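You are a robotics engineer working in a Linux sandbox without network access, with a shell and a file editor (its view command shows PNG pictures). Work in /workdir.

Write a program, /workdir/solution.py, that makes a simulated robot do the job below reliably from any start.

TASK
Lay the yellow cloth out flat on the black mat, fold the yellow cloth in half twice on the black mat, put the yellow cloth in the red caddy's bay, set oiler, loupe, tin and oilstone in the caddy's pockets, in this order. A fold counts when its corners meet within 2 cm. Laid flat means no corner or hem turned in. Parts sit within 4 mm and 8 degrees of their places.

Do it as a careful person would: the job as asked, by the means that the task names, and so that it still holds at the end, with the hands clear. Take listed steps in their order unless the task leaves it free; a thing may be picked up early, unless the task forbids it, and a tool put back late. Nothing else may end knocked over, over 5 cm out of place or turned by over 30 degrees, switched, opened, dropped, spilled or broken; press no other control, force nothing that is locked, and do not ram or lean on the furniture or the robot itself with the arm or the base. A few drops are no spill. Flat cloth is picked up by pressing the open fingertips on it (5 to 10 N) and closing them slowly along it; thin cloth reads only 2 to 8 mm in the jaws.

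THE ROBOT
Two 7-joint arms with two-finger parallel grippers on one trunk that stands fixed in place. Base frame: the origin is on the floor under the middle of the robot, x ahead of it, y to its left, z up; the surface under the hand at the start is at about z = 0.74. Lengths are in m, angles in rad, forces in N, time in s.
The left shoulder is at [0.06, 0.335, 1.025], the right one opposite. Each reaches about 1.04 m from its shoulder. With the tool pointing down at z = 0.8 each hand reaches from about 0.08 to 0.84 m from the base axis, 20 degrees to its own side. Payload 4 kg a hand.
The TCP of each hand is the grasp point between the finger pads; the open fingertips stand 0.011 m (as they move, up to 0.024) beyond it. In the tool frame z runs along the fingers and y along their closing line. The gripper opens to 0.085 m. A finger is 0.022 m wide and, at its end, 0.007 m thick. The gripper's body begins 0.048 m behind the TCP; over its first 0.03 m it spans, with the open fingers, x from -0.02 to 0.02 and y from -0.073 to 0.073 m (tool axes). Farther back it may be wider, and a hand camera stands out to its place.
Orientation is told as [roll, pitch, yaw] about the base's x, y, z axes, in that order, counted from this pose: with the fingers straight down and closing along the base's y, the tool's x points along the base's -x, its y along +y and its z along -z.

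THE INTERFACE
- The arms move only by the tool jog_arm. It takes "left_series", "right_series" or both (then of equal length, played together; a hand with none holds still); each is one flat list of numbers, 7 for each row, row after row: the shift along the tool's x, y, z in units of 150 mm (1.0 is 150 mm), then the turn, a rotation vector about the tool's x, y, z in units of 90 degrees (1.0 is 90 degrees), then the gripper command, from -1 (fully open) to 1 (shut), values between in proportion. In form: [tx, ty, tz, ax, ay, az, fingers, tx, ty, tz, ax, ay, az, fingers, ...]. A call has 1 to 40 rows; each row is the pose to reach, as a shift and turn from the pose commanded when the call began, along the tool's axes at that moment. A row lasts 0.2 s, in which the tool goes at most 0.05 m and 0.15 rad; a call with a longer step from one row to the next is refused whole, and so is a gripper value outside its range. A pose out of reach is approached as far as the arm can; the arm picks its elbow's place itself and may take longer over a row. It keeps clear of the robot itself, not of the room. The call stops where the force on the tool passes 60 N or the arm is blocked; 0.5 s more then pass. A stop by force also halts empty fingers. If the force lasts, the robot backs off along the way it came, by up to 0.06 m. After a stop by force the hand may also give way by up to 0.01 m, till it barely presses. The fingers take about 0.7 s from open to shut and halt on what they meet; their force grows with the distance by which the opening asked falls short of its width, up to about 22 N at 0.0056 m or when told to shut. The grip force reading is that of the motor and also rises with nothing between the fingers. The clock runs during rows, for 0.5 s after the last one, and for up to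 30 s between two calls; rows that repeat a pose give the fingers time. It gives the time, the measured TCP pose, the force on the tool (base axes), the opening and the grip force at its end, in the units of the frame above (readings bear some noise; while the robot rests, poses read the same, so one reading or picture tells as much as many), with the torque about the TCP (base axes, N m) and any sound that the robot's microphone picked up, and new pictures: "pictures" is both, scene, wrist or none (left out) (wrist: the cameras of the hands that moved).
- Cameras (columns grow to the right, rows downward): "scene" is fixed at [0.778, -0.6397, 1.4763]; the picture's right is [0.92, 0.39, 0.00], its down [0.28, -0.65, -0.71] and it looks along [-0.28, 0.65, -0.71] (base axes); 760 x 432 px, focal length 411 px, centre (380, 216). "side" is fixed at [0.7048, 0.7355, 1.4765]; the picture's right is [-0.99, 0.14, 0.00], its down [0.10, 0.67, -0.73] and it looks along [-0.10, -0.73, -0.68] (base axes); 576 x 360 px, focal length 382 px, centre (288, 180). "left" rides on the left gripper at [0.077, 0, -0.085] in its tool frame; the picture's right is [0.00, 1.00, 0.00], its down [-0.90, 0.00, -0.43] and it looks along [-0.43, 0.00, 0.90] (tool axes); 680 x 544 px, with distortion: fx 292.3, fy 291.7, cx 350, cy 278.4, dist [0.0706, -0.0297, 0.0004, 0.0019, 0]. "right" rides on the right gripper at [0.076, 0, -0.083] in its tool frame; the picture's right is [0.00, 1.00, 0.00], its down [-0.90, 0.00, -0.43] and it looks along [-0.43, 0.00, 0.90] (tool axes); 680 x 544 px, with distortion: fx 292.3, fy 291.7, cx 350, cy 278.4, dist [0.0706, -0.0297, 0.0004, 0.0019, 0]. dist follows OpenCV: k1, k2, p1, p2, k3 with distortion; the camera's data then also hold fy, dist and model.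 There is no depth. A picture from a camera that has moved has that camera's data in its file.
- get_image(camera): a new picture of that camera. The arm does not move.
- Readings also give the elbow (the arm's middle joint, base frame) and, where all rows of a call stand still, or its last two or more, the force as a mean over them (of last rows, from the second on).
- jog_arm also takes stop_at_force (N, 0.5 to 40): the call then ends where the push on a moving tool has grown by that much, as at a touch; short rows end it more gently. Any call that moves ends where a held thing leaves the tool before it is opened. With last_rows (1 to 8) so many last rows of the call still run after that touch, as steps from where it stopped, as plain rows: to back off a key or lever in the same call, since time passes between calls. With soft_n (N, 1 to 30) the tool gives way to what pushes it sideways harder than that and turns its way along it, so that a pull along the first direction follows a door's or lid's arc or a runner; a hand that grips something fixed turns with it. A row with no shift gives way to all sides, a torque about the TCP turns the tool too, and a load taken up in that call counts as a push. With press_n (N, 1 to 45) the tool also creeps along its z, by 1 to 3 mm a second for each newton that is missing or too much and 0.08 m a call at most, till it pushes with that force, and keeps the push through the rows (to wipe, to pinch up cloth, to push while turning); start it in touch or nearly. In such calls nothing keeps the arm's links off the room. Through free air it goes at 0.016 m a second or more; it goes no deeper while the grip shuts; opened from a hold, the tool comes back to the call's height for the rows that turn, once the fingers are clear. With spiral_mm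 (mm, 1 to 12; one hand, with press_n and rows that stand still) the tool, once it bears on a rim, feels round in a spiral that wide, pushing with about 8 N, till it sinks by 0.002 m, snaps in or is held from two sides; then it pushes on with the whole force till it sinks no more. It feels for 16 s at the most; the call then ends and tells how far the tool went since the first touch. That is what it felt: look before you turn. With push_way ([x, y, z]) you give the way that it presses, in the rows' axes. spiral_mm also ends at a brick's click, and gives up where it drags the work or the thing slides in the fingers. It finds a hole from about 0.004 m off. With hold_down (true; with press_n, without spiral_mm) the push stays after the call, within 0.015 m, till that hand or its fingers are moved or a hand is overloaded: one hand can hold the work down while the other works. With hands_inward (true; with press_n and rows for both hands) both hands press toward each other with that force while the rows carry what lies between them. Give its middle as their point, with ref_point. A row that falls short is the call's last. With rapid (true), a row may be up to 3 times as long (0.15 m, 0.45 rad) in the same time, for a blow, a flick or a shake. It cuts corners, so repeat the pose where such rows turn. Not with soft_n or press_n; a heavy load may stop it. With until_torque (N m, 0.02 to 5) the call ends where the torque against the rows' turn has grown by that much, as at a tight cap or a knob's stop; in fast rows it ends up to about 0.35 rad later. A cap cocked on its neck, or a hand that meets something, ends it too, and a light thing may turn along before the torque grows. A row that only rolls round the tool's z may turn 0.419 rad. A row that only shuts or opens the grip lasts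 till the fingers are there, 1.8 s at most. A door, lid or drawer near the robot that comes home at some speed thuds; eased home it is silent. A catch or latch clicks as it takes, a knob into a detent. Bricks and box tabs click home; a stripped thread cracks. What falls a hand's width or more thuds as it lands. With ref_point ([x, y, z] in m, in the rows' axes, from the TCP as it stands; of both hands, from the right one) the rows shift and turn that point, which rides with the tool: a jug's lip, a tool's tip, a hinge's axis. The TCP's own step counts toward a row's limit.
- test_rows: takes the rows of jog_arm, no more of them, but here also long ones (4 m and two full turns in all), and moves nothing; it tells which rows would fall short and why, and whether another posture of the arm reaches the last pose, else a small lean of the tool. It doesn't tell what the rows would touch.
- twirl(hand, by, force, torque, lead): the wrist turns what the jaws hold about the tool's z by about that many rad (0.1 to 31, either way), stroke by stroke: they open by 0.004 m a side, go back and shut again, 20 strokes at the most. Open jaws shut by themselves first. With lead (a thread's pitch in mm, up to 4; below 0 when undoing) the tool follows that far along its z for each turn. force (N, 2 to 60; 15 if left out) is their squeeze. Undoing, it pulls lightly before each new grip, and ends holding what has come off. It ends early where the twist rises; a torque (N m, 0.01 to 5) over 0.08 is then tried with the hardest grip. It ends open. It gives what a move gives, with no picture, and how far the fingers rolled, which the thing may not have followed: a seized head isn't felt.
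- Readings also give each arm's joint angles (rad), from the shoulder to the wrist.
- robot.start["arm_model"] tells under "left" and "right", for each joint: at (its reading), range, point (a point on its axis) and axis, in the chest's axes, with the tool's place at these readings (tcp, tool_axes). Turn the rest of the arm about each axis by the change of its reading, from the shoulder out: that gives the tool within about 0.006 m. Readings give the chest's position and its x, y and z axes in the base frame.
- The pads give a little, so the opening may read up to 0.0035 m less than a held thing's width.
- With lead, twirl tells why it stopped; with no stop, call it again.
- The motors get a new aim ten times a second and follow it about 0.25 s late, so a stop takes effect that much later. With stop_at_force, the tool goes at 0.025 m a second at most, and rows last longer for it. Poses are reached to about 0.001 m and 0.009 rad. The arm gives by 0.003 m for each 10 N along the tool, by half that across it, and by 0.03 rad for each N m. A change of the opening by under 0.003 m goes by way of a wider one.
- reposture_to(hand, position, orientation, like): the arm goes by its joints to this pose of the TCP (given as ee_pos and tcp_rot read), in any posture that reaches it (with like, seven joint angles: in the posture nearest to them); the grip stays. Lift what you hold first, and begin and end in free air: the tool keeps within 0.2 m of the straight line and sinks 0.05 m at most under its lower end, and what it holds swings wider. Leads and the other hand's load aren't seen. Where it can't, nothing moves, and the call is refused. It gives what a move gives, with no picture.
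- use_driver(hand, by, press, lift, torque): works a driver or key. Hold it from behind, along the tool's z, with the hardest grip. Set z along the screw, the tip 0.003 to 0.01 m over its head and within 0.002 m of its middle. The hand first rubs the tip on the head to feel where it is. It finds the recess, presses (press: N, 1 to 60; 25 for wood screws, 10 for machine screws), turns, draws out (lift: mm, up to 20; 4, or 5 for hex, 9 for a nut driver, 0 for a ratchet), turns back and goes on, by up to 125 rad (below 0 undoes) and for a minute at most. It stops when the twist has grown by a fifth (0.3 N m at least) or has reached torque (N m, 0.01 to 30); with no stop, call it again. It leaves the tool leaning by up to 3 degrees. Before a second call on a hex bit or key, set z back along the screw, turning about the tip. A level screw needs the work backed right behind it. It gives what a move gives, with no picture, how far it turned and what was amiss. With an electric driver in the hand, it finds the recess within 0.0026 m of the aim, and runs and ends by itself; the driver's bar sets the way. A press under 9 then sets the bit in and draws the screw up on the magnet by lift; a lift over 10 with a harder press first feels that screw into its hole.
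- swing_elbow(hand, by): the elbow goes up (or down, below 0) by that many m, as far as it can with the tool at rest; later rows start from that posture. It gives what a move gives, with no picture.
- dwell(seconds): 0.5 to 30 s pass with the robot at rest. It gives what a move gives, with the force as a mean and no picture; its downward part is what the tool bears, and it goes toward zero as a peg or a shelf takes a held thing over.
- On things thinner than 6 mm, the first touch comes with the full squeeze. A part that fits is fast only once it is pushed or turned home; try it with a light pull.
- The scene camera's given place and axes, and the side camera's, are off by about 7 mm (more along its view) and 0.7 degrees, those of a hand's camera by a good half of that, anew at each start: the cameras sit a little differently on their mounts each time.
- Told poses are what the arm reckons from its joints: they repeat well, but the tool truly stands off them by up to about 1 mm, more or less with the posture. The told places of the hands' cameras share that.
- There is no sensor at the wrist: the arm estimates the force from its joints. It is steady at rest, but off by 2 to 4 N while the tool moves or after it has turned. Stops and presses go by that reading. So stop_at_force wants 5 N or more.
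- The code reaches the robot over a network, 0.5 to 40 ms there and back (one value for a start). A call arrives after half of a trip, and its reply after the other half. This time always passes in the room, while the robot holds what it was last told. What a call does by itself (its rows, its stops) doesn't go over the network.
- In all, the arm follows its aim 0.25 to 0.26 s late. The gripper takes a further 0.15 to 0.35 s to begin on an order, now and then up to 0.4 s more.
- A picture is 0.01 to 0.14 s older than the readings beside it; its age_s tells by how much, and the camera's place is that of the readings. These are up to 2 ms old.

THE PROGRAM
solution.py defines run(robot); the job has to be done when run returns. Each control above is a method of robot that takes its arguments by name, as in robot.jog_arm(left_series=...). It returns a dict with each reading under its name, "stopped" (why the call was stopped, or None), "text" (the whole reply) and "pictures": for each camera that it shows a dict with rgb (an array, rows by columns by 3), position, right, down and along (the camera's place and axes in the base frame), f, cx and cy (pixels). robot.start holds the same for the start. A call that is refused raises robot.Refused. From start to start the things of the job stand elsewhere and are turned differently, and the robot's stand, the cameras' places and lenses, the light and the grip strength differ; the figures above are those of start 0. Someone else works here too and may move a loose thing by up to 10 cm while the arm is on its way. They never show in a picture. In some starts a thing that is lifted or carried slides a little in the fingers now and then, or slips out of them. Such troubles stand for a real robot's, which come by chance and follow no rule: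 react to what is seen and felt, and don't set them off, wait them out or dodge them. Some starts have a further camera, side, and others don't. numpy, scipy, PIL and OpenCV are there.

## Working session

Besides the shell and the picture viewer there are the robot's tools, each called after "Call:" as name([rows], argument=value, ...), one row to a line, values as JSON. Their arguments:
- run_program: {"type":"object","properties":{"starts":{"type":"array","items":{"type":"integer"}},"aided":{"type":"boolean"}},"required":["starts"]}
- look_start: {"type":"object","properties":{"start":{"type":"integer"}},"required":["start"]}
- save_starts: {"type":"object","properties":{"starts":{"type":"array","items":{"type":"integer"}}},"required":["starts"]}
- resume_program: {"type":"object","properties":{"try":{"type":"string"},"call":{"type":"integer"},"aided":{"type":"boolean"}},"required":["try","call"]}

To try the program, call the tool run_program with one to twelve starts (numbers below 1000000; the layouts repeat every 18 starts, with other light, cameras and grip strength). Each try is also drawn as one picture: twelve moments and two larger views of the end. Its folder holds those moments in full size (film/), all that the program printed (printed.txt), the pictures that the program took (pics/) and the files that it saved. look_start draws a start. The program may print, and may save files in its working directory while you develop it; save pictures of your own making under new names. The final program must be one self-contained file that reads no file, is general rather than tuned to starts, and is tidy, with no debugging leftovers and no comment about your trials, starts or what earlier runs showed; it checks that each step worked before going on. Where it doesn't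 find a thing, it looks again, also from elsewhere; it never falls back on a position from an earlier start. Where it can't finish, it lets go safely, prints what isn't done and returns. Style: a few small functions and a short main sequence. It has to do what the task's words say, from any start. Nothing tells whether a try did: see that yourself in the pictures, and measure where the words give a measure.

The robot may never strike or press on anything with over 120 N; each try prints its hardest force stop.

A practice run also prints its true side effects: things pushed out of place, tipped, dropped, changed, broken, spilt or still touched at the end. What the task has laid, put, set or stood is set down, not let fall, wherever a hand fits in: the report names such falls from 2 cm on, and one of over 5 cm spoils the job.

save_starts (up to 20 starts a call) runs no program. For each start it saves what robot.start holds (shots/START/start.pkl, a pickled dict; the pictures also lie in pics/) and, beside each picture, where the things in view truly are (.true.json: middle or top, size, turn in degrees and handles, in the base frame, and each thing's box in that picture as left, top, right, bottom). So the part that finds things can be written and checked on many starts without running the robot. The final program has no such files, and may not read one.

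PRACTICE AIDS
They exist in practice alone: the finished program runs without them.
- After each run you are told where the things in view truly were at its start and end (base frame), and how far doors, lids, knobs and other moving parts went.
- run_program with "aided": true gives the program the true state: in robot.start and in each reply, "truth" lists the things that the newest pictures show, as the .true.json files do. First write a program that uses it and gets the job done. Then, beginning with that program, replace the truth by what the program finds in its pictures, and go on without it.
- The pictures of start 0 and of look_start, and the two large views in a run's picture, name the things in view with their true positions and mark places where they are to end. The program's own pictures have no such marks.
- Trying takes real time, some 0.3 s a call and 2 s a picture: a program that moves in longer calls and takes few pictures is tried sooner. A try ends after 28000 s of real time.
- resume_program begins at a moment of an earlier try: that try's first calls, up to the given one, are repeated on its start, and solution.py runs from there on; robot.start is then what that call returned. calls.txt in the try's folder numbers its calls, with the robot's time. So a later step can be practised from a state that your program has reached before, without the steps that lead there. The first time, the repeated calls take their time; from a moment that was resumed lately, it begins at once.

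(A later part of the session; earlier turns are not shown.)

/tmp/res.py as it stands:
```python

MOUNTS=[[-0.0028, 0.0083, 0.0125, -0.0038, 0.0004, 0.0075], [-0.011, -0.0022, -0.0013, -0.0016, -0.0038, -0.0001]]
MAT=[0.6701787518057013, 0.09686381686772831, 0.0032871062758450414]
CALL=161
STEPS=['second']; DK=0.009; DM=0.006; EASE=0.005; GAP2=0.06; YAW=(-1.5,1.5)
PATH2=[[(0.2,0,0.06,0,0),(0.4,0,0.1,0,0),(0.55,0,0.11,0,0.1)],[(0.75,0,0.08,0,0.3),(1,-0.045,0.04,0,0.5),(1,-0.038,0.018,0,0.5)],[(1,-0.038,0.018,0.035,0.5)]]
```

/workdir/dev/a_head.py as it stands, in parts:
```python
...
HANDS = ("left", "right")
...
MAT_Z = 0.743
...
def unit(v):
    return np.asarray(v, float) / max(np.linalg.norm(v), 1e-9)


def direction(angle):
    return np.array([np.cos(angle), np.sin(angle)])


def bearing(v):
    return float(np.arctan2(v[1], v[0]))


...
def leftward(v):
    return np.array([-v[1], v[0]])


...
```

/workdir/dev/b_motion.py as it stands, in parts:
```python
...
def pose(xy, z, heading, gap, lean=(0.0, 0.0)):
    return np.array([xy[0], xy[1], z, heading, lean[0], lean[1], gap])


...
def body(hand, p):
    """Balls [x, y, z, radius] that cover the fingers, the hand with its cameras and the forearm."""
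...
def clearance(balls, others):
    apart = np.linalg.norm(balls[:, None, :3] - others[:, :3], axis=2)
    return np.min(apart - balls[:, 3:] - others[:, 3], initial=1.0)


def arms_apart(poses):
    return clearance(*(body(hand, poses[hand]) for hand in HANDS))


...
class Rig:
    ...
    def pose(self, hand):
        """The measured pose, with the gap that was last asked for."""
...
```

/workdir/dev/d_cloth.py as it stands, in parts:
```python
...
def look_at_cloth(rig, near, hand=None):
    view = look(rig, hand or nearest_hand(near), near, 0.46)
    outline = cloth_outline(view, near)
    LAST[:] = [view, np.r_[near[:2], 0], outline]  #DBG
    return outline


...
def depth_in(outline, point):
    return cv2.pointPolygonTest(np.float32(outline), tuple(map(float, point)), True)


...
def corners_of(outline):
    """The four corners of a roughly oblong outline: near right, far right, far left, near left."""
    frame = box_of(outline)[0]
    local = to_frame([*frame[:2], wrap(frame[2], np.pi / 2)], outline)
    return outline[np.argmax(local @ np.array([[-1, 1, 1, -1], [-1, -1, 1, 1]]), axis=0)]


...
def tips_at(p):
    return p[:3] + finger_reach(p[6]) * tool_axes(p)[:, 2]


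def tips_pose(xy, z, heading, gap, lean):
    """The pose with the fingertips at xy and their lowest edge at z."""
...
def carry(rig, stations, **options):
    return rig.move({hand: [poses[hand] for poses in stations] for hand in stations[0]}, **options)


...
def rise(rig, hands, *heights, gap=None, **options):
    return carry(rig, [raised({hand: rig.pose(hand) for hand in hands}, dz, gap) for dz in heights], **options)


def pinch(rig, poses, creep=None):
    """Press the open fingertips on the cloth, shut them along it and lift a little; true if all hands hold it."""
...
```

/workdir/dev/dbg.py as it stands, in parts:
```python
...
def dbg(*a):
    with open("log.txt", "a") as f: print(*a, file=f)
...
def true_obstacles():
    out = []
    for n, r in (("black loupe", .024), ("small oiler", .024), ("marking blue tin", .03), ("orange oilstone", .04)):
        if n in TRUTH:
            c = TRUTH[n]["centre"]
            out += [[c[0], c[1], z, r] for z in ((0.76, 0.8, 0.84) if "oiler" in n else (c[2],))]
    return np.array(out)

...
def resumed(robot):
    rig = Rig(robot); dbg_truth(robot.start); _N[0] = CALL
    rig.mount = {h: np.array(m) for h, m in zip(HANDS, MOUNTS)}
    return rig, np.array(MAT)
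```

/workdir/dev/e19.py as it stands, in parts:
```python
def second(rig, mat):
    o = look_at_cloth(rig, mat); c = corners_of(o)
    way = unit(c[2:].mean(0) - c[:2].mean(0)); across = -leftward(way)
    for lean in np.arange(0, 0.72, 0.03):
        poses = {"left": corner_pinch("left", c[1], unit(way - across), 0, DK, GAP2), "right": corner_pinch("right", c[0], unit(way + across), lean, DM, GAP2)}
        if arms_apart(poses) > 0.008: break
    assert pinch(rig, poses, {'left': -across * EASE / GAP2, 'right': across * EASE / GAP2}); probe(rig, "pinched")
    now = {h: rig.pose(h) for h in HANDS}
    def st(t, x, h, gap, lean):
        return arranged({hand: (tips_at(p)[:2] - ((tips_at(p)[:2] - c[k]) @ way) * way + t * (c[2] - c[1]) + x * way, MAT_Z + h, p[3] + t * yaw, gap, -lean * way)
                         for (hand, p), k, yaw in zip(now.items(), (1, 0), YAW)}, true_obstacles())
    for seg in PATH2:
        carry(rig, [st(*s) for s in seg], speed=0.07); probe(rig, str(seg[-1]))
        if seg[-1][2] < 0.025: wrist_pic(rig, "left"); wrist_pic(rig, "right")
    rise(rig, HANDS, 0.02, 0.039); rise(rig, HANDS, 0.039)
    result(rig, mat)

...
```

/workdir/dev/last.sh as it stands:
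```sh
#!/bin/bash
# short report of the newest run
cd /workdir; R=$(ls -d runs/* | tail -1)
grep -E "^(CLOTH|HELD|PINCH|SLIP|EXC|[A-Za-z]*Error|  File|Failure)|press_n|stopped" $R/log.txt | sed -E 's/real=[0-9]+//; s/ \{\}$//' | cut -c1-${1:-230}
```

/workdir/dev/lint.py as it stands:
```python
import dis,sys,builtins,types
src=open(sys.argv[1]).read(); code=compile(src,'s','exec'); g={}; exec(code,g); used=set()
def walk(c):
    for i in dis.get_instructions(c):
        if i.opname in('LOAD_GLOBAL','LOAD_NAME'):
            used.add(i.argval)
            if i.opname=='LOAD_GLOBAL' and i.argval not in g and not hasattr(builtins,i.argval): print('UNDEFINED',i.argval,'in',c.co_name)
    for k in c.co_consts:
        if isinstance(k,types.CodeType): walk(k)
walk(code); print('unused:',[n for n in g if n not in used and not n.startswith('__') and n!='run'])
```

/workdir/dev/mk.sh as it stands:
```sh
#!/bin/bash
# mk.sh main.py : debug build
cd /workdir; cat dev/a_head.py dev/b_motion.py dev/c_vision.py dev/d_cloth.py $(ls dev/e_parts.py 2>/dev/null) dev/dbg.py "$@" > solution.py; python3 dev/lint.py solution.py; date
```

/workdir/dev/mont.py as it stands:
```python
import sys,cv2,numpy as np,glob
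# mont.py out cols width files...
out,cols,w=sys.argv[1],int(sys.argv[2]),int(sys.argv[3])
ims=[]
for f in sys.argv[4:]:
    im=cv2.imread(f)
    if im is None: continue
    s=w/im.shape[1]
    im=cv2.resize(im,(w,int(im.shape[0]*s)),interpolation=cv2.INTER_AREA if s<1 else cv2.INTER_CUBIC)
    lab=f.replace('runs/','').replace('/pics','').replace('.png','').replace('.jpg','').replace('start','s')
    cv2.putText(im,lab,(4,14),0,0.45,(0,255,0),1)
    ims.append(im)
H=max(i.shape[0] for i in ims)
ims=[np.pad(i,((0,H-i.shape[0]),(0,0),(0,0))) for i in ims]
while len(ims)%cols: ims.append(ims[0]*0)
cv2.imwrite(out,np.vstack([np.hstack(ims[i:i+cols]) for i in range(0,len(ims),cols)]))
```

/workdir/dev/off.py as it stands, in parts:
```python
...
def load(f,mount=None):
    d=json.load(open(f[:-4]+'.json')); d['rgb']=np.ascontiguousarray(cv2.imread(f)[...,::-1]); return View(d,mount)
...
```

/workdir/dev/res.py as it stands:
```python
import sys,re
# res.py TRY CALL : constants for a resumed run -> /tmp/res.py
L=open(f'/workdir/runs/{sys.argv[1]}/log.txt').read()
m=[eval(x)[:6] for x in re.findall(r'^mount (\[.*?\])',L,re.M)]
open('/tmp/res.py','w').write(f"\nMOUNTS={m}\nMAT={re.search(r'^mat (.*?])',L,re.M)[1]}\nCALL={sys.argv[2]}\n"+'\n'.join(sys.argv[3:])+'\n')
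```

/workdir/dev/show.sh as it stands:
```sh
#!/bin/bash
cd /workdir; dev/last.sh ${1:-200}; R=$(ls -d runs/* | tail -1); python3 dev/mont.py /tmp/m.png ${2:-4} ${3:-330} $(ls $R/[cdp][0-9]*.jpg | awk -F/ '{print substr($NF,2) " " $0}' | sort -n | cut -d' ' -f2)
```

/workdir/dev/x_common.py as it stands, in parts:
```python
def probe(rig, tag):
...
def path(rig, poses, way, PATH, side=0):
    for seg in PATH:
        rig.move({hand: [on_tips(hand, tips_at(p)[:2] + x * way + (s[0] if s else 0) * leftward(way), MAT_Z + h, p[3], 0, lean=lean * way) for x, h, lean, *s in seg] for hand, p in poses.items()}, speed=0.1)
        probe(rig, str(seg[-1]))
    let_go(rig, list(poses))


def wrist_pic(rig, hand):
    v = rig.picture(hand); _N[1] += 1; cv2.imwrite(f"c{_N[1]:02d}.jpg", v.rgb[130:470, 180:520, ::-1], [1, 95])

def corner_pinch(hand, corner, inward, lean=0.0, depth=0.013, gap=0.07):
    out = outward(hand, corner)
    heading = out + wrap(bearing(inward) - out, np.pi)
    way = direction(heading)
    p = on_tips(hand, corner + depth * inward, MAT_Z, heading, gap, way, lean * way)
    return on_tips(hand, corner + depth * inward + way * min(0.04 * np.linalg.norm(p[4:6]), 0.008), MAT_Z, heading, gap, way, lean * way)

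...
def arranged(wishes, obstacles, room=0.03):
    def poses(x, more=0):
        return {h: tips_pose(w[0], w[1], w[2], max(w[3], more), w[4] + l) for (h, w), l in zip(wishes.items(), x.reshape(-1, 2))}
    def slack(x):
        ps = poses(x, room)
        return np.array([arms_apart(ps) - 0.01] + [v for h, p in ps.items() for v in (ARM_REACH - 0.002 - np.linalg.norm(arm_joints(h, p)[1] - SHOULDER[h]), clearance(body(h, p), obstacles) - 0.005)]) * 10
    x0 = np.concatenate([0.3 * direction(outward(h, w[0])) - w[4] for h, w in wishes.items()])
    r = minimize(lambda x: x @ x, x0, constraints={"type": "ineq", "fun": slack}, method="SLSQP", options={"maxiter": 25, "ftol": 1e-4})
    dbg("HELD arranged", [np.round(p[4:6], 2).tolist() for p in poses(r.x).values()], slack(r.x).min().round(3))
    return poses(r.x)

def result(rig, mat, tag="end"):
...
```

View /tmp/m.png

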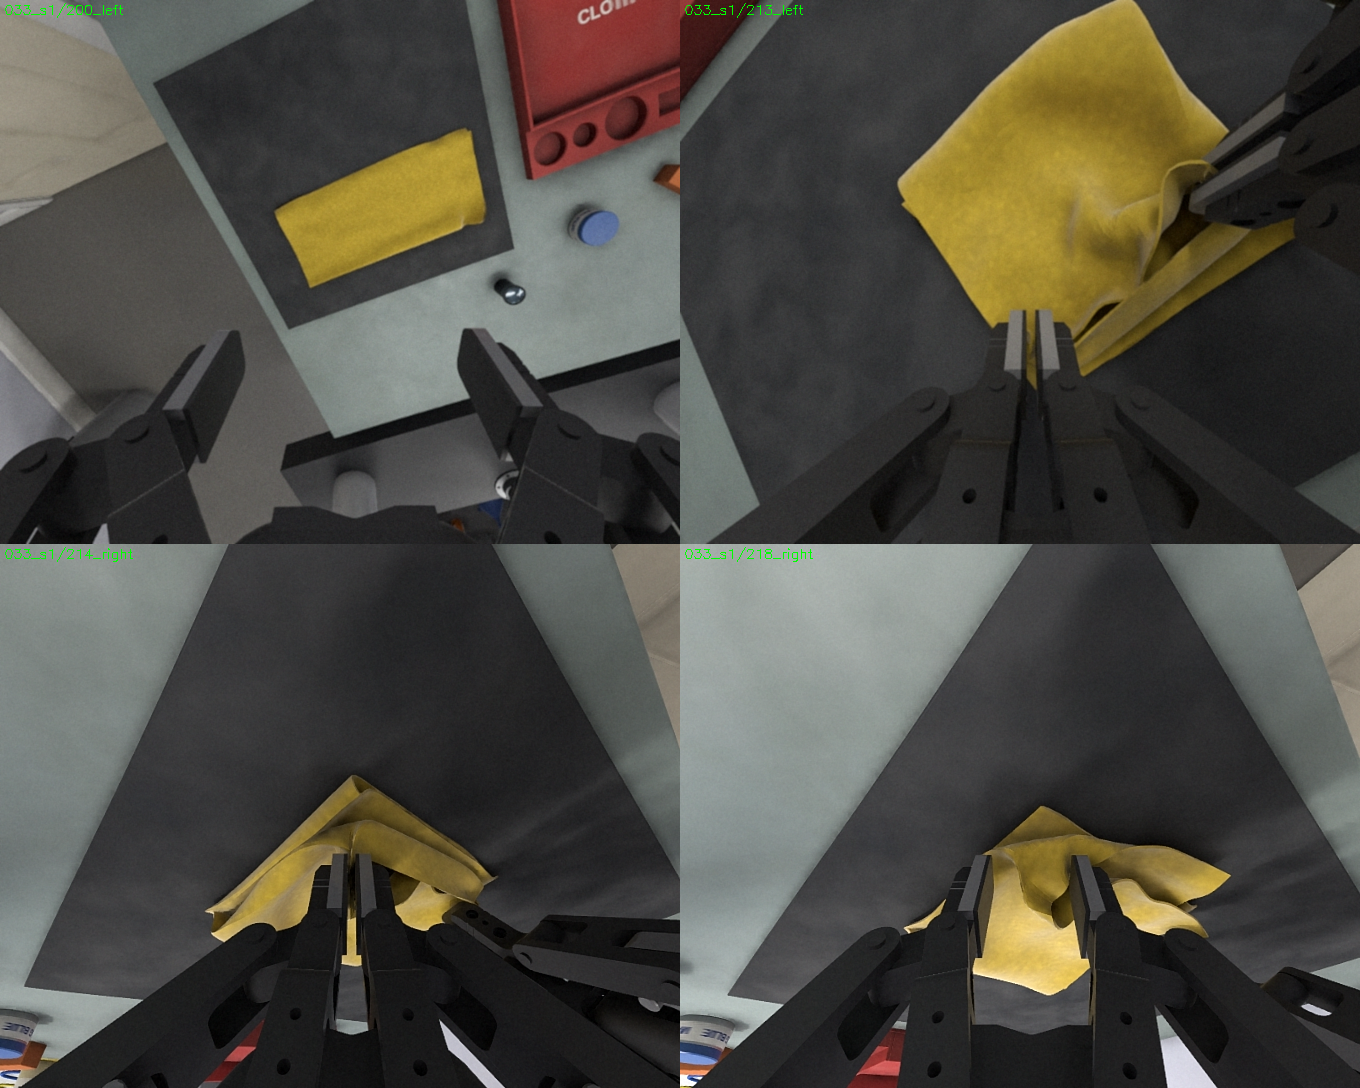

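```bash
cd /workdir && sed -i 's/ + t \* (c\[2\] - c\[1\]) + x \* way, MAT_Z/ + t * (c[2] - c[1]) + x * way + (0.5 - k) * t * SLACK * across, MAT_Z/; s/if seg\[-1\]\[2\] < 0.025: wrist_pic(rig, "left"); wrist_pic(rig, "right")/dbg("HELD F", rig.state["left_ft_force"], rig.state["right_ft_force"])\n        if seg[-1][2] < 0.025: wrist_pic(rig, "left"); wrist_pic(rig, "right")/' dev/e19.py; sed -i 's/    dbg("HELD arranged"/    if min(w[1] for w in wishes.values()) < MAT_Z + 0.03: dbg("HELD arranged"/' dev/x_common.py
python3 dev/res.py 010_start1 161 "STEPS=['second']; DK=0.009; DM=0.006; EASE=0.006; SLACK=0.008; GAP2=0.06; YAW=(0,0)" "PATH2=[[(0.2,0,0.06,0,0),(0.4,0,0.1,0,0.2),(0.55,0,0.11,0,0.4)],[(0.75,0,0.08,0,0.6),(1,-0.035,0.04,0,0.75),(1,-0.025,0.016,0,0.75)],[(1,-0.025,0.016,g,0.75) for g in (0.005,0.008,0.012,0.018,0.025,0.035)]]"; dev/mk.sh /tmp/res.py dev/x_common.py dev/e19.py; rm /tmp/m.png
```

```text
unused: ['find_mat', 'calibrate', 'spread', 'fold_once', 'fold_again', 'stow', 'path', 'second']
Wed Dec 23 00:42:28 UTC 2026
```

Call:
resume_program(try="018_start1", call=161, aided=true)

```text
start 1: the program ran to its end; ended at 435 s after 24 calls; force stops 0; side effects: none; picture: runs/034_start1/film.png
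truly, at the start (base frame, m): yellow cloth middle [0.387, -0.197, 0.756], its own corners [[0.313, -0.264, 0.741], [0.369, -0.156, 0.741], [0.421, -0.118, 0.762], [0.328, -0.276, 0.744]], 25% lying open; black mat top [0.67, 0.095, 0.743], turned -90.0 degrees; red caddy's bay top [0.732, -0.26, 0.744], turned -90.0 degrees; black loupe middle [0.413, -0.075, 0.76], turned -11.0 degrees; small oiler middle [0.525, -0.432, 0.799], turned 89.0 degrees; marking blue tin middle [0.468, -0.208, 0.756], turned -169.0 degrees; orange oilstone middle [0.483, -0.337, 0.752], turned 46.0 degrees; red caddy middle [0.7, -0.26, 0.755], turned -90.0 degrees; blue plug middle [0.682, -0.483, 0.751], turned -90.0 degrees; blue lead middle [0.562, -0.525, 0.746]; blue plug middle [0.682, -0.567, 0.751], turned -90.0 degrees; yellow plug middle [0.682, -0.633, 0.751], turned -90.0 degrees; yellow lead middle [0.562, -0.675, 0.746]
truly, at the end (base frame, m): yellow cloth middle [0.604, 0.162, 0.751], its own corners [[0.673, 0.219, 0.744], [0.664, 0.215, 0.745], [0.643, 0.238, 0.759], [0.652, 0.241, 0.764]], 24% lying open; black mat top [0.67, 0.095, 0.743], turned -90.0 degrees; red caddy's bay top [0.732, -0.26, 0.744], turned -90.0 degrees; black loupe middle [0.413, -0.075, 0.76], turned -11.0 degrees; small oiler middle [0.525, -0.432, 0.799], turned 89.0 degrees; marking blue tin middle [0.468, -0.208, 0.756], turned -169.0 degrees; orange oilstone middle [0.483, -0.337, 0.752], turned 46.0 degrees; red caddy middle [0.7, -0.26, 0.755], turned -90.0 degrees; blue lead middle [0.562, -0.525, 0.746]; blue plug middle [0.682, -0.483, 0.751], turned -90.0 degrees
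```

```bash
cd /workdir && dev/show.sh 200 4 330 | uniq
```

```text
  #167 t=419.0  {'press_n': 9} | l [0.657, -0.068, 0.767, -0.786, 0.03, -0.033] gap=0.0016 F=[1.8, -2.0, 9.1] | r [0.547, -0.058, 0.77, 0.796, 0.36, 0.365] gap=0.0039 F=[-3.0, -0.5, 7.6]
HELD pinched tip [606, -60, 18] [[62, 279, 6], [52, 273, 13], [45, -4, 26], [46, -5, 27]] spread 285
HELD (0.55, 0, 0.11, 0, 0.4) tip [605, 91, 115] [[63, 128, 6], [53, 122, 13], [44, 8, 125], [46, 8, 125]] spread 170
HELD F [0.1, -1.6, -0.3] [-0.9, -0.4, -1.2]
HELD arranged [[0.0, -0.75], [0.37, -0.2]] -0.0
HELD (1, -0.025, 0.016, 0, 0.75) tip [606, 202, 23] [[67, 17, 1], [58, 13, 1], [42, 10, 31], [43, 9, 32]] spread 40
HELD F [-0.6, -1.7, 0.3] [-0.6, 0.0, 0.5]
HELD arranged [[0.0, -0.75], [0.37, -0.2]] -0.0
HELD (1, -0.025, 0.016, 0.035, 0.75) tip [0, 0, -743] [[673, 219, 1], [664, 215, 2], [643, 238, 16], [652, 241, 22]] spread 38
HELD F [0.3, -1.3, -1.6] [-0.2, 0.3, -0.8]
HELD end open 0.24 top 0.776 tip [0, 0, -743] [[673, 219, 1], [664, 215, 2], [643, 238, 16], [652, 241, 21]] spread 38
```

View /tmp/m.png

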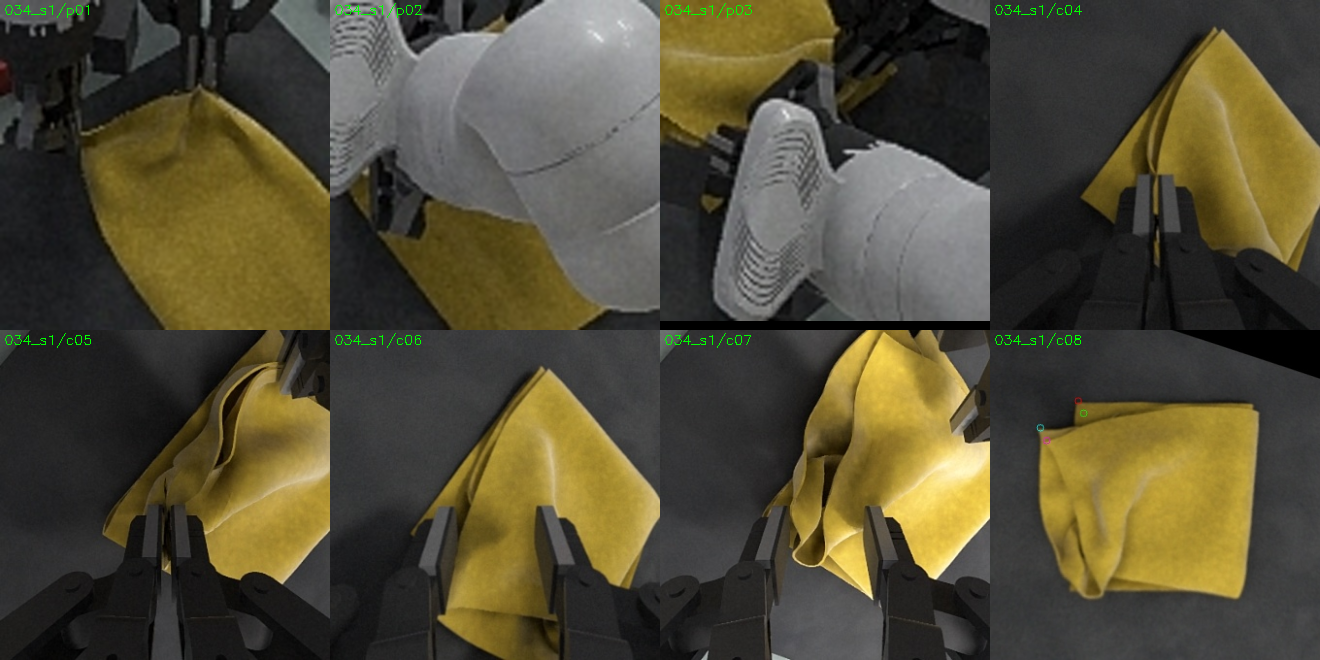

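```bash
cd /workdir && cat > dev/e19.py <<'EOF'

def second(rig, mat):
    o = look_at_cloth(rig, mat); c = corners_of(o)
    way = unit(c[2:].mean(0) - c[:2].mean(0)); across = -leftward(way)
    for lean in np.arange(0, 0.72, 0.03):
        poses = {"left": corner_pinch("left", c[1], unit(way - across), 0, DK, GAP2), "right": corner_pinch("right", c[0], unit(way + across), lean, DM, GAP2)}
        if arms_apart(poses) > 0.008: break
    assert pinch(rig, poses, {'left': -across * EASE / GAP2, 'right': across * EASE / GAP2}); probe(rig, "pinched")
    now = {h: rig.pose(h) for h in HANDS}
    def st(t, x, h, gaps=(0, 0), outs=(0, 0)):
        return arranged({hand: (tips_at(p)[:2] - ((tips_at(p)[:2] - c[k]) @ way) * way + t * (c[2] - c[1]) + x * way + out * across, MAT_Z + h, p[3] + t * yaw, gap, -LEAN * t * way)
                         for (hand, p), k, yaw, gap, out in zip(now.items(), (1, 0), YAW, gaps, outs)}, true_obstacles())
    for seg in PATH2:
        carry(rig, [st(*s) for s in seg], speed=0.07); probe(rig, str(seg[-1]))
        dbg("HELD F", rig.state["left_ft_force"], rig.state["right_ft_force"])
        if seg[-1][2] < 0.025: wrist_pic(rig, "left")
    rise(rig, HANDS, 0.02, 0.039); rise(rig, HANDS, 0.039)
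    result(rig, mat)

@guarded
def run(robot):
    rig, mat = resumed(robot)
    for step in STEPS: globals()[step](rig, mat)
EOF
python3 dev/res.py 010_start1 161 "STEPS=['second']; DK=0.009; DM=0.006; EASE=0.006; GAP2=0.06; YAW=(1.5,-1.5); LEAN=0.2" "PATH2=[[(0.2,0,0.06),(0.4,0,0.1),(0.55,0,0.11)],[(0.75,0,0.075),(1,-0.04,0.04),(1,-0.032,0.016,(0,0),(-0.01,-0.01))],[(1,-0.032,0.016,(0,g),(-0.01,-0.01)) for g in (0.008,0.018,0.035)],[(1,-0.032,0.016,(0,0.035),(0.012,-0.01))],[(1,-0.032,0.016,(g,0.035),(0.012,-0.01)) for g in (0.008,0.018,0.035)]]"; dev/mk.sh /tmp/res.py dev/x_common.py dev/e19.py; rm /tmp/m.png
```

```text
unused: ['find_mat', 'calibrate', 'spread', 'fold_once', 'fold_again', 'stow', 'path', 'second']
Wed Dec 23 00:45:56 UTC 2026
```

Call:
resume_program(try="018_start1", call=161, aided=true)

```text
start 1: the program ran to its end; ended at 431 s after 11 calls; force stops 0; side effects: wiper is still touched; picture: runs/035_start1/film.png
truly, at the start (base frame, m): yellow cloth middle [0.387, -0.197, 0.756], its own corners [[0.313, -0.264, 0.741], [0.369, -0.156, 0.741], [0.421, -0.118, 0.762], [0.328, -0.276, 0.744]], 25% lying open; black mat top [0.67, 0.095, 0.743], turned -90.0 degrees; red caddy's bay top [0.732, -0.26, 0.744], turned -90.0 degrees; black loupe middle [0.413, -0.075, 0.76], turned -11.0 degrees; small oiler middle [0.525, -0.432, 0.799], turned 89.0 degrees; marking blue tin middle [0.468, -0.208, 0.756], turned -169.0 degrees; orange oilstone middle [0.483, -0.337, 0.752], turned 46.0 degrees; red caddy middle [0.7, -0.26, 0.755], turned -90.0 degrees; blue plug middle [0.682, -0.483, 0.751], turned -90.0 degrees; blue lead middle [0.562, -0.525, 0.746]; blue plug middle [0.682, -0.567, 0.751], turned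 -90.0 degrees; yellow plug middle [0.682, -0.633, 0.751], turned -90.0 degrees; yellow lead middle [0.562, -0.675, 0.746]
truly, at the end (base frame, m): yellow cloth middle [0.602, 0.119, 0.79], its own corners [[0.671, 0.217, 0.745], [0.661, 0.214, 0.752], [0.652, 0.092, 0.862], [0.65, 0.097, 0.865]], 26% lying open; black mat top [0.67, 0.095, 0.743], turned -90.0 degrees; red caddy's bay top [0.732, -0.26, 0.744], turned -90.0 degrees; black loupe middle [0.413, -0.075, 0.76], turned -11.0 degrees; small oiler middle [0.525, -0.432, 0.799], turned 89.0 degrees; marking blue tin middle [0.468, -0.208, 0.756], turned -169.0 degrees; orange oilstone middle [0.483, -0.337, 0.752], turned 46.0 degrees; red caddy middle [0.7, -0.26, 0.755], turned -90.0 degrees
```

```bash
cd /workdir && dev/show.sh 200 5 290 | uniq
```

```text
  #167 t=412.5  {'press_n': 9} | l [0.658, -0.069, 0.765, -0.781, 0.026, -0.026] gap=0.0421 F=[0.2, -0.2, 0.4] | r [0.545, -0.06, 0.768, 0.794, 0.355, 0.361] gap=0.0429 F=[-1.2, -0.4, -0.1] stopped in
  #168 t=423.1  {'press_n': 9} | l [0.658, -0.072, 0.767, -0.782, 0.035, -0.035] gap=0.0035 F=[0.8, -1.1, 8.9] | r [0.549, -0.058, 0.77, 0.798, 0.358, 0.367] gap=0.0039 F=[-5.5, -2.0, 9.4]
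HELD pinched tip [608, -60, 17] [[63, 277, 2], [53, 274, 9], [46, -7, 17], [46, -7, 24]] spread 285
HELD (0.55, 0, 0.11) tip [607, 92, 119] [[64, 125, 2], [54, 122, 9], [45, 0, 119], [43, 5, 122]] spread 172
HELD F [0.2, -1.3, -1.1] [-0.6, 2.0, -0.9]
HELD arranged [[-0.2, -0.47], [0.09, 0.05]] -0.0
EXC Traceback (most recent call last):
  File "solution.py", line 919, in run
  File "solution.py", line 1004, in run
  File "solution.py", line 995, in second
  File "solution.py", line 624, in carry
  File "solution.py", line 212, in move
```

View /tmp/m.png

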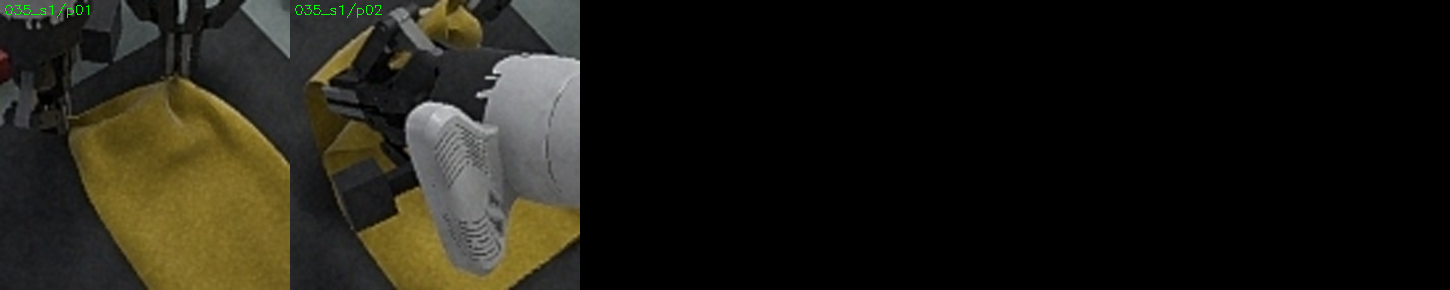

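```bash
cd /workdir && sed -i 's/gap, -LEAN \* t \* way)/gap, np.array(LEANS[hand]))/' dev/e19.py; sed -i 's/    x0 = np.concatenate.*/    x0 = np.zeros(4)/' dev/x_common.py; sed -i 's/LEAN=0.2/LEANS={"left":(0,-0.45),"right":(0.4,0.15)}/' /tmp/res.py; dev/mk.sh /tmp/res.py dev/x_common.py dev/e19.py; rm /tmp/m.png
```

```text
unused: ['find_mat', 'calibrate', 'spread', 'fold_once', 'fold_again', 'stow', 'path', 'second']
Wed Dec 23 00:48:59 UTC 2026
```

Call:
resume_program(try="018_start1", call=161, aided=true)

```text
start 1: the program ran to its end; ended at 439 s after 29 calls; force stops 0; side effects: none; picture: runs/036_start1/film.png
truly, at the start (base frame, m): yellow cloth middle [0.387, -0.197, 0.756], its own corners [[0.313, -0.264, 0.741], [0.369, -0.156, 0.741], [0.421, -0.118, 0.762], [0.328, -0.276, 0.744]], 25% lying open; black mat top [0.67, 0.095, 0.743], turned -90.0 degrees; red caddy's bay top [0.732, -0.26, 0.744], turned -90.0 degrees; black loupe middle [0.413, -0.075, 0.76], turned -11.0 degrees; small oiler middle [0.525, -0.432, 0.799], turned 89.0 degrees; marking blue tin middle [0.468, -0.208, 0.756], turned -169.0 degrees; orange oilstone middle [0.483, -0.337, 0.752], turned 46.0 degrees; red caddy middle [0.7, -0.26, 0.755], turned -90.0 degrees; blue plug middle [0.682, -0.483, 0.751], turned -90.0 degrees; blue lead middle [0.562, -0.525, 0.746]; blue plug middle [0.682, -0.567, 0.751], turned -90.0 degrees; yellow plug middle [0.682, -0.633, 0.751], turned -90.0 degrees; yellow lead middle [0.562, -0.675, 0.746]
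truly, at the end (base frame, m): yellow cloth middle [0.604, 0.16, 0.752], its own corners [[0.671, 0.214, 0.744], [0.661, 0.212, 0.746], [0.652, 0.206, 0.765], [0.653, 0.239, 0.768]], 24% lying open; black mat top [0.67, 0.095, 0.743], turned -90.0 degrees; red caddy's bay top [0.732, -0.26, 0.744], turned -90.0 degrees; black loupe middle [0.413, -0.075, 0.76], turned -11.0 degrees; small oiler middle [0.525, -0.432, 0.799], turned 89.0 degrees; marking blue tin middle [0.468, -0.208, 0.756], turned -169.0 degrees; orange oilstone middle [0.483, -0.337, 0.752], turned 46.0 degrees; red caddy middle [0.7, -0.26, 0.755], turned -90.0 degrees; blue lead middle [0.562, -0.525, 0.746]; blue plug middle [0.682, -0.483, 0.751], turned -90.0 degrees
```

```bash
cd /workdir && dev/show.sh 200 5 290 | uniq
```

```text
  #167 t=418.4  {'press_n': 9} | l [0.654, -0.072, 0.768, -0.784, 0.038, -0.035] gap=0.0035 F=[0.5, 0.8, 0.3] | r [0.549, -0.06, 0.77, 0.787, 0.367, 0.367] gap=0.0097 F=[-0.7, -0.2, -0.7] stopped in r
  #168 t=421.3  {'press_n': 9} | l [0.655, -0.072, 0.767, -0.782, 0.039, -0.034] gap=0.002 F=[-1.6, 2.7, 9.0] | r [0.552, -0.058, 0.769, 0.791, 0.369, 0.367] gap=0.0031 F=[-2.9, -2.6, 7.7]
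HELD pinched tip [609, -61, 18] [[58, 275, 3], [49, 273, 9], [43, -8, 25], [45, -9, 25]] spread 285
HELD (0.55, 0, 0.11) tip [610, 92, 115] [[57, 122, 3], [48, 119, 10], [43, 2, 125], [44, 2, 124]] spread 171
HELD F [-2.9, -1.3, -1.5] [0.8, -0.1, -0.5]
HELD arranged [[-0.03, -0.44], [0.42, 0.14]] 0.0
HELD (1, -0.032, 0.016, (0, 0), (-0.01, -0.01)) tip [601, 194, 21] [[68, 20, 3], [58, 18, 8], [44, -1, 32], [43, -1, 31]] spread 43
HELD F [-3.9, -0.6, -1.2] [4.1, -1.3, 1.6]
HELD arranged [[-0.03, -0.44], [0.42, 0.14]] 0.0
HELD (1, -0.032, 0.016, (0, 0.035), (-0.01, -0.01)) tip [650, 190, 23] [[19, 24, 3], [9, 22, 8], [-2, 3, 36], [-3, 3, 35]] spread 44
HELD F [0.5, -0.3, -1.2] [-0.9, 0.0, -0.2]
HELD arranged [[0.0, -0.45], [0.4, 0.15]] 0.131
HELD (1, -0.032, 0.016, (0, 0.035), (0.012, -0.01)) tip [670, 191, 21] [[1, 23, 1], [-10, 21, 4], [-3, 3, 34], [-3, 3, 33]] spread 38
HELD F [-0.4, 0.1, -0.6] [0.6, 0.1, -0.7]
HELD arranged [[0.0, -0.45], [0.4, 0.15]] 0.131
HELD arranged [[0.0, -0.45], [0.4, 0.15]] 0.133
HELD (1, -0.032, 0.016, (0.035, 0.035), (0.012, -0.01)) tip [0, 0, -743] [[671, 214, 1], [660, 213, 4], [645, 207, 36], [644, 232, 34]] spread 46
HELD F [-1.0, 0.3, -1.7] [-1.3, -0.7, -0.6]
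HELD end open 0.24 top 0.788 tip [0, 0, -743] [[671, 214, 1], [661, 212, 3], [652, 206, 22], [653, 239, 25]] spread 39
```

View /tmp/m.png

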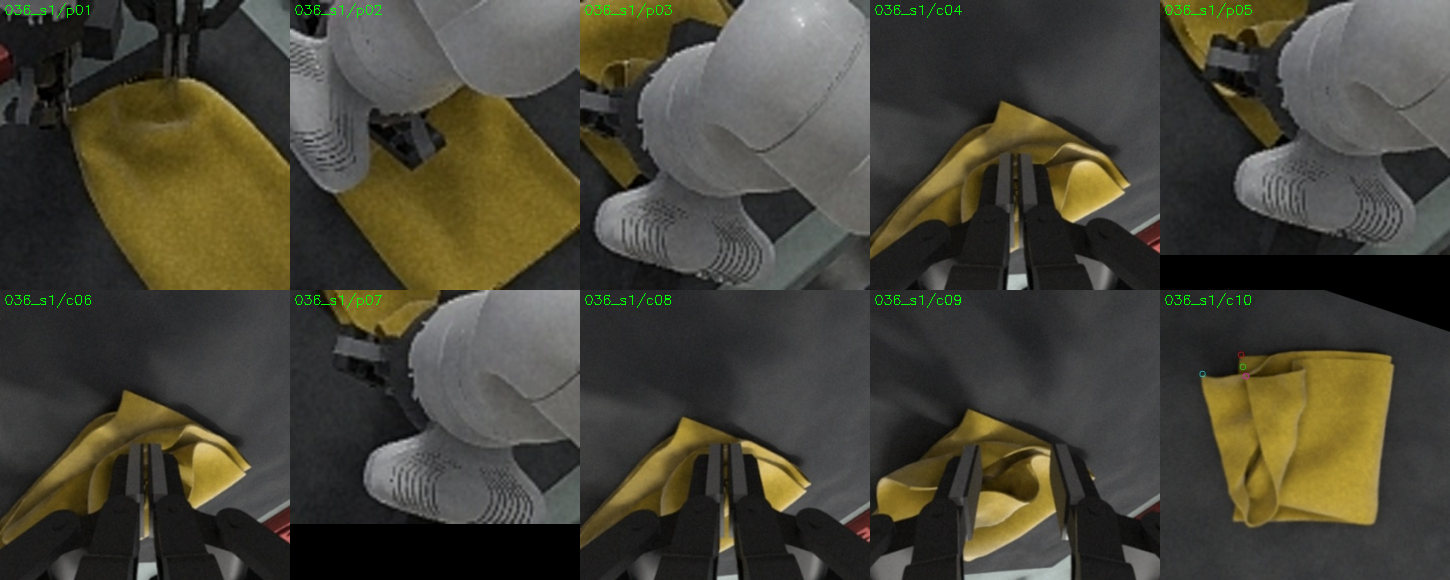

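```bash
cd /workdir && cat > dev/e19.py <<'EOF'

def second(rig, mat):
    o = look_at_cloth(rig, mat); c = corners_of(o)
    way = unit(c[2:].mean(0) - c[:2].mean(0)); across = -leftward(way)
    if MODE == "P3":
        for lean in np.arange(0.6, 0.72, 0.03):
            poses = {"left": corner_pinch("left", c[1], unit(way - across), 0, DK, GAP2), "right": corner_pinch("right", c[0], unit(way + across), lean, DM, GAP2)}
            if arms_apart(poses) > 0.008: break
        assert pinch(rig, poses, {'left': -across * EASE / GAP2, 'right': across * EASE / GAP2})
    else:
        M = c[0] + 0.005 * across; M = M - depth_in(o, M + 0.01 * across) * way
        for lean in np.arange(0.2, 0.72, 0.03):
            poses = {"left": corner_pinch("left", c[1], unit(way - across), 0, DK, GAP2), "right": tips_pose(M + (BITE - 0.02) * way + 0.008 * across, MAT_Z, bearing(across) + HM, 0.04, lean * direction(bearing(across) + HM))}
            if arms_apart(poses) > 0.006: break
        dbg("HELD lean", lean, arms_apart(poses), clearance(body("right", poses["right"]), true_obstacles()))
        assert pinch(rig, poses, {'left': -across * EASE / GAP2, 'right': way * 0.6})
    probe(rig, "pinched"); wrist_pic(rig, "right")
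    now = {h: rig.pose(h) for h in HANDS}
    def st(t, x, h, gaps=(0, 0), outs=(0, 0), wipe=0):
        return arranged({hand: (tips_at(p)[:2] - ((tips_at(p)[:2] - c[k]) @ way) * way + t * (c[2] - c[1]) + (x + wipe * (1 - k)) * way + out * across, MAT_Z + h, p[3] + t * yaw, gap, (1 - t) * p[4:6] + t * np.array(LEANS[hand]))
                         for (hand, p), k, yaw, gap, out in zip(now.items(), (1, 0), YAW, gaps, outs)}, true_obstacles())
    before = np.array(TRUTH["yellow cloth"]["own_corners"])[0, :2]
    if PATH1: carry(rig, [st(*s) for s in PATH1], speed=0.07); probe(rig, "dragged")
    back = (np.array(TRUTH["yellow cloth"]["own_corners"])[0, :2] - before) @ way
    for seg in PATH2:
        carry(rig, [st(s[0], s[1] + back, *s[2:]) for s in seg], speed=0.07); probe(rig, str(seg[-1]))
        dbg("HELD F", rig.state["left_ft_force"], rig.state["right_ft_force"])
        if seg[-1][2] < 0.025: wrist_pic(rig, "right")
    rise(rig, HANDS, 0.02, 0.039); rise(rig, HANDS, 0.039)
    result(rig, mat)

@guarded
def run(robot):
    rig, mat = resumed(robot)
    for step in STEPS: globals()[step](rig, mat)
EOF
python3 dev/res.py 010_start1 161 "STEPS=['second']; MODE='P3'; DK=0.009; DM=0.003; EASE=0.006; GAP2=0.06; YAW=(0,0); LEANS={'left':(0,-0.75),'right':(0.4,-0.6)}" "PATH1=[(0,-0.04,0.04),(0,-0.1,0.07)]" "PATH2=[[(0.2,0,0.075),(0.4,0,0.1),(0.55,0,0.11),(0.75,0,0.075),(1,-0.05,0.04),(1,-0.045,0.02,(0,0),(-0.005,-0.003))],[(1,-0.045,0.02,(0,g),(-0.005,-0.003)) for g in (0.008,0.018,0.035)],[(1,-0.045,0.018,(0,0.035),(0.018,-0.003))]+[(1,-0.045,0.018,(g,0.035),(0.018,-0.003)) for g in (0.008,0.018,0.035)]]"; dev/mk.sh /tmp/res.py dev/x_common.py dev/e19.py; rm /tmp/m.png
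```

```text
UNDEFINED BITE in second
UNDEFINED HM in second
UNDEFINED HM in second
unused: ['find_mat', 'calibrate', 'spread', 'fold_once', 'fold_again', 'stow', 'path', 'second']
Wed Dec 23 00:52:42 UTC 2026
```

Call:
resume_program(try="018_start1", call=161, aided=true)

```text
start 1: the program ran to its end; ended at 441 s after 28 calls; force stops 0; side effects: none; picture: runs/037_start1/film.png
truly, at the start (base frame, m): yellow cloth middle [0.387, -0.197, 0.756], its own corners [[0.313, -0.264, 0.741], [0.369, -0.156, 0.741], [0.421, -0.118, 0.762], [0.328, -0.276, 0.744]], 25% lying open; black mat top [0.67, 0.095, 0.743], turned -90.0 degrees; red caddy's bay top [0.732, -0.26, 0.744], turned -90.0 degrees; black loupe middle [0.413, -0.075, 0.76], turned -11.0 degrees; small oiler middle [0.525, -0.432, 0.799], turned 89.0 degrees; marking blue tin middle [0.468, -0.208, 0.756], turned -169.0 degrees; orange oilstone middle [0.483, -0.337, 0.752], turned 46.0 degrees; red caddy middle [0.7, -0.26, 0.755], turned -90.0 degrees; blue plug middle [0.682, -0.483, 0.751], turned -90.0 degrees; blue lead middle [0.562, -0.525, 0.746]; blue plug middle [0.682, -0.567, 0.751], turned -90.0 degrees; yellow plug middle [0.682, -0.633, 0.751], turned -90.0 degrees; yellow lead middle [0.562, -0.675, 0.746]
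truly, at the end (base frame, m): yellow cloth middle [0.587, 0.025, 0.75], its own corners [[0.631, 0.093, 0.744], [0.622, 0.09, 0.744], [0.669, 0.08, 0.752], [0.68, 0.091, 0.756]], 30% lying open; black mat top [0.67, 0.095, 0.743], turned -90.0 degrees; red caddy's bay top [0.732, -0.26, 0.744], turned -90.0 degrees; black loupe middle [0.413, -0.075, 0.76], turned -11.0 degrees; small oiler middle [0.525, -0.432, 0.799], turned 89.0 degrees; marking blue tin middle [0.468, -0.208, 0.756], turned -169.0 degrees; orange oilstone middle [0.483, -0.337, 0.752], turned 46.0 degrees; blue lead middle [0.562, -0.525, 0.746]; red caddy middle [0.7, -0.26, 0.755], turned -90.0 degrees; blue plug middle [0.682, -0.483, 0.751], turned -90.0 degrees; blue plug middle [0.682, -0.567, 0.751], turned -90.0 degrees; yellow lead middle [0.562, -0.675, 0.746]
```

```bash
cd /workdir && dev/show.sh 200 5 290 | uniq
```

```text
  #167 t=410.8  {'press_n': 9} | l [0.657, -0.071, 0.764, -0.788, 0.032, -0.033] gap=0.0491 F=[-0.3, 1.1, -1.0] | r [0.54, -0.063, 0.767, 0.794, 0.419, 0.426] gap=0.0491 F=[0.3, 0.5, 0.6] stopped in r
  #168 t=413.5  {'press_n': 9} | l [0.658, -0.071, 0.765, -0.786, 0.031, -0.031] gap=0.0421 F=[-1.0, 2.0, -0.1] | r [0.541, -0.06, 0.768, 0.8, 0.418, 0.43] gap=0.0429 F=[-0.5, 0.4, -0.5] stopped in ro
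  #169 t=422.9  {'press_n': 9} | l [0.658, -0.074, 0.767, -0.791, 0.042, -0.039] gap=0.0027 F=[0.7, 0.9, 8.8] | r [0.546, -0.057, 0.769, 0.807, 0.418, 0.436] gap=0.0039 F=[-5.1, 0.6, 8.4]
HELD pinched tip [607, -60, 17] [[59, 277, 6], [49, 272, 13], [43, -6, 16], [46, -8, 18]] spread 285
HELD dragged tip [607, -172, 75] [[19, 265, 6], [9, 259, 13], [44, 2, 75], [45, 1, 78]] spread 274
HELD arranged [[-0.06, -0.82], [0.5, -0.51]] 0.0
HELD (1, -0.045, 0.02, (0, 0), (-0.005, -0.003)) tip [605, 57, 27] [[25, 36, 1], [17, 33, 2], [43, 4, 27], [45, 6, 31]] spread 48
HELD F [-2.6, 0.8, -0.8] [-0.8, 0.1, 0.7]
HELD arranged [[-0.06, -0.82], [0.5, -0.51]] 0.0
HELD arranged [[-0.05, -0.83], [0.5, -0.51]] 0.0
HELD (1, -0.045, 0.02, (0, 0.035), (-0.005, -0.003)) tip [655, 54, 29] [[-25, 39, 1], [-33, 36, 3], [-7, 8, 27], [-5, 10, 31]] spread 47
HELD F [-2.1, 0.8, -1.0] [-0.4, -0.1, -0.5]
HELD arranged [[-0.01, -0.75], [0.41, -0.59]] 0.0
HELD (1, -0.045, 0.018, (0.035, 0.035), (0.018, -0.003)) tip [0, 0, -743] [[631, 93, 1], [622, 90, 1], [669, 80, 9], [680, 91, 13]] spread 59
HELD F [-1.6, 1.0, -2.3] [-0.5, -0.7, 0.6]
HELD end open 0.3 top 0.786 tip [0, 0, -743] [[631, 93, 1], [622, 90, 1], [669, 80, 9], [680, 91, 13]] spread 59
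```

View /tmp/m.png

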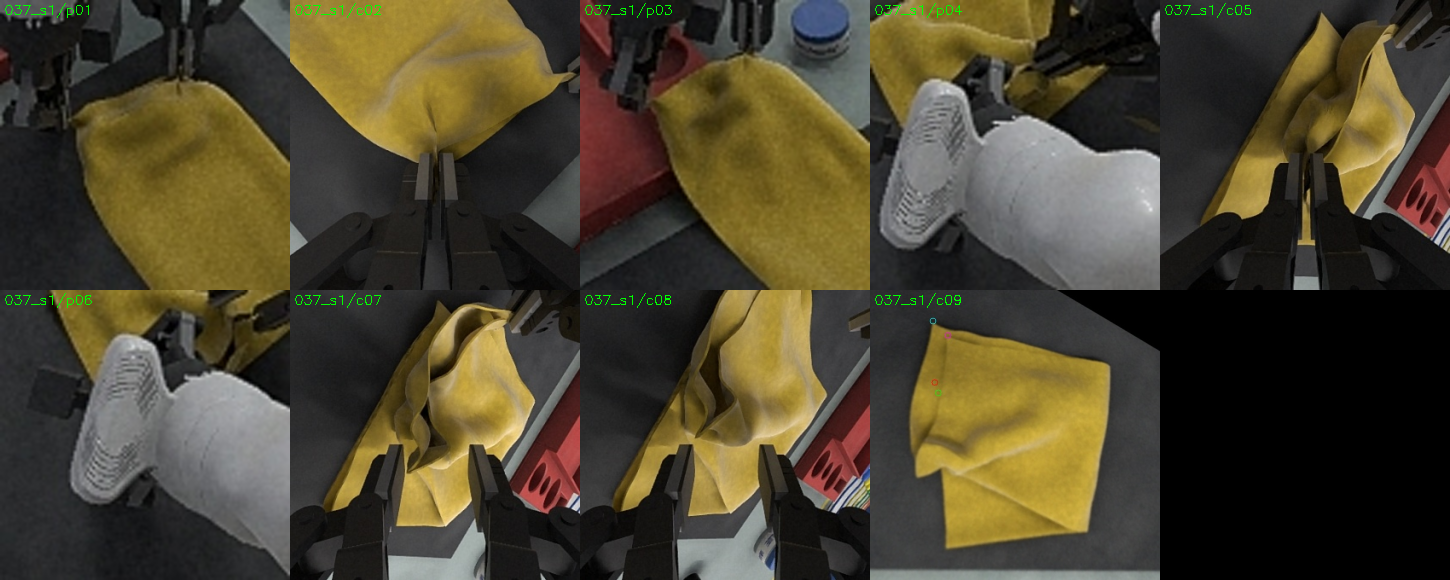

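```bash
cd /workdir && cat summ.py | head -20; python3 - <<'EOF'
import sys; sys.path.insert(0,'/workdir')
import numpy as np, json, glob
def truth0(s):
    T={}
    for f in glob.glob(f'/workdir/shots/{s}/pics/*.true.json'):
        d=json.load(open(f))
        for t in (d if isinstance(d,list) else d.get('things',d)): T[t['name']]=t
    return T
for s in range(18):
    T=truth0(s); m=np.array(T['black mat']['top'][:2])
    print(s,m,*[f"{n.split()[-1]}{np.round((np.array(T[n]['centre'][:2])-m)*1000).astype(int).tolist()}" if n in T else n+'?' for n in ('yellow cloth','black loupe','small oiler','marking blue tin','orange oilstone')])
EOF
```

```text
import json,glob,pickle,sys
for s in range(20):
    th={}
    for f in glob.glob(f'shots/{s}/pics/*.true.json'):
        for t in json.load(open(f))['things']: th[t['name']]=t
    d=pickle.load(open(f'shots/{s}/start.pkl','rb'))
    print('---',s,list(d['pictures']),d['left_ee_pos'],d['right_ee_pos'],d['chest position'], d['pictures']['scene']['position'])
    for n,t in th.items():
        if 'lead' in n or 'plug' in n: continue
        print('  ',n,t.get('centre',t.get('top')),t.get('size'),t.get('yaw'),t.get('tilt'),t.get('own_corners',''),t.get('lies_open',''),t.get('top_z',''))
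0 [0.72  0.195] cloth[-348, -248] loupe[-219, -349] oiler[-179, -482] tin[-310, -473] oilstone[-288, -268]
1 [0.67  0.095] cloth[-283, -292] loupe[-257, -170] oiler[-145, -527] tin[-202, -303] oilstone[-187, -432]
2 [0.67  0.145] cloth[-336, -287] loupe[-277, -208] oiler[-190, -446] tin[-163, -296] oilstone[-253, -370]
3 [0.72  0.095] cloth[-383, -274] loupe[-192, -290] oiler[-246, -494] tin[-271, -357] oilstone[-261, -210]
4 [0.72  0.195] cloth[-280, -297] loupe[-223, -229] oiler[-333, -496] tin[-171, -309] oilstone[-336, -199]
5 [0.72  0.195] cloth[-270, -327] loupe[-244, -219] oiler[-164, -282] tin[-288, -480] oilstone[-21, -524]
6 [0.72  0.245] cloth[-303, -330] loupe[-269, -142] oiler[-240, -320] tin[-149, -457] oilstone[-153, -264]
7 [0.67  0.145] cloth[-326, -318] loupe[-193, -270] oiler[-258, -389] tin[-281, -114] oilstone[-145, -456]
8 [0.67  0.045] cloth[-240, -247] loupe[-166, -346] oiler[-164, -424] tin[-331, -215] oilstone[-323, -329]
9 [0.72  0.095] cloth[-341, -225] loupe[-241, -40] oiler[-322, -378] tin[-180, -252] oilstone[-195, -354]
10 [0.72  0.045] cloth[-311, -268] loupe[-160, -252] oiler[-202, -467] tin[-273, -182] oilstone[-191, -340]
11 [0.72  0.195] cloth[-327, -320] loupe[-184, -266] oiler[-200, -463] tin[-90, -522] oilstone[-164, -383]
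12 [ 0.67  -0.355] cloth[-291, -321] loupe[-279, -239] oiler[-284, -474] tin[-165, -256] oilstone[-249, -347]
13 [0.67  0.145] cloth[-356, -285] loupe[-157, -475] oiler[-186, -338] tin[-315, -165] oilstone[-253, -455]
14 [0.72  0.095] cloth[-323, -268] loupe[-278, -371] oiler[-152, -401] tin[-280, -458] oilstone[-196, -325]
15 [0.67  0.195] cloth[-320, -252] loupe[-398, -311] oiler[-159, -469] tin[-180, -320] oilstone[-251, -214]
16 [0.72  0.195] cloth[-325, -320] loupe[-205, -516] oiler[-237, -358] tin[-269, -243] oilstone[-170, -273]
17 [0.72  0.145] cloth[-300, -358] loupe[-396, -336] oiler[-275, -503] tin[-196, -408] oilstone[-236, -294]
```

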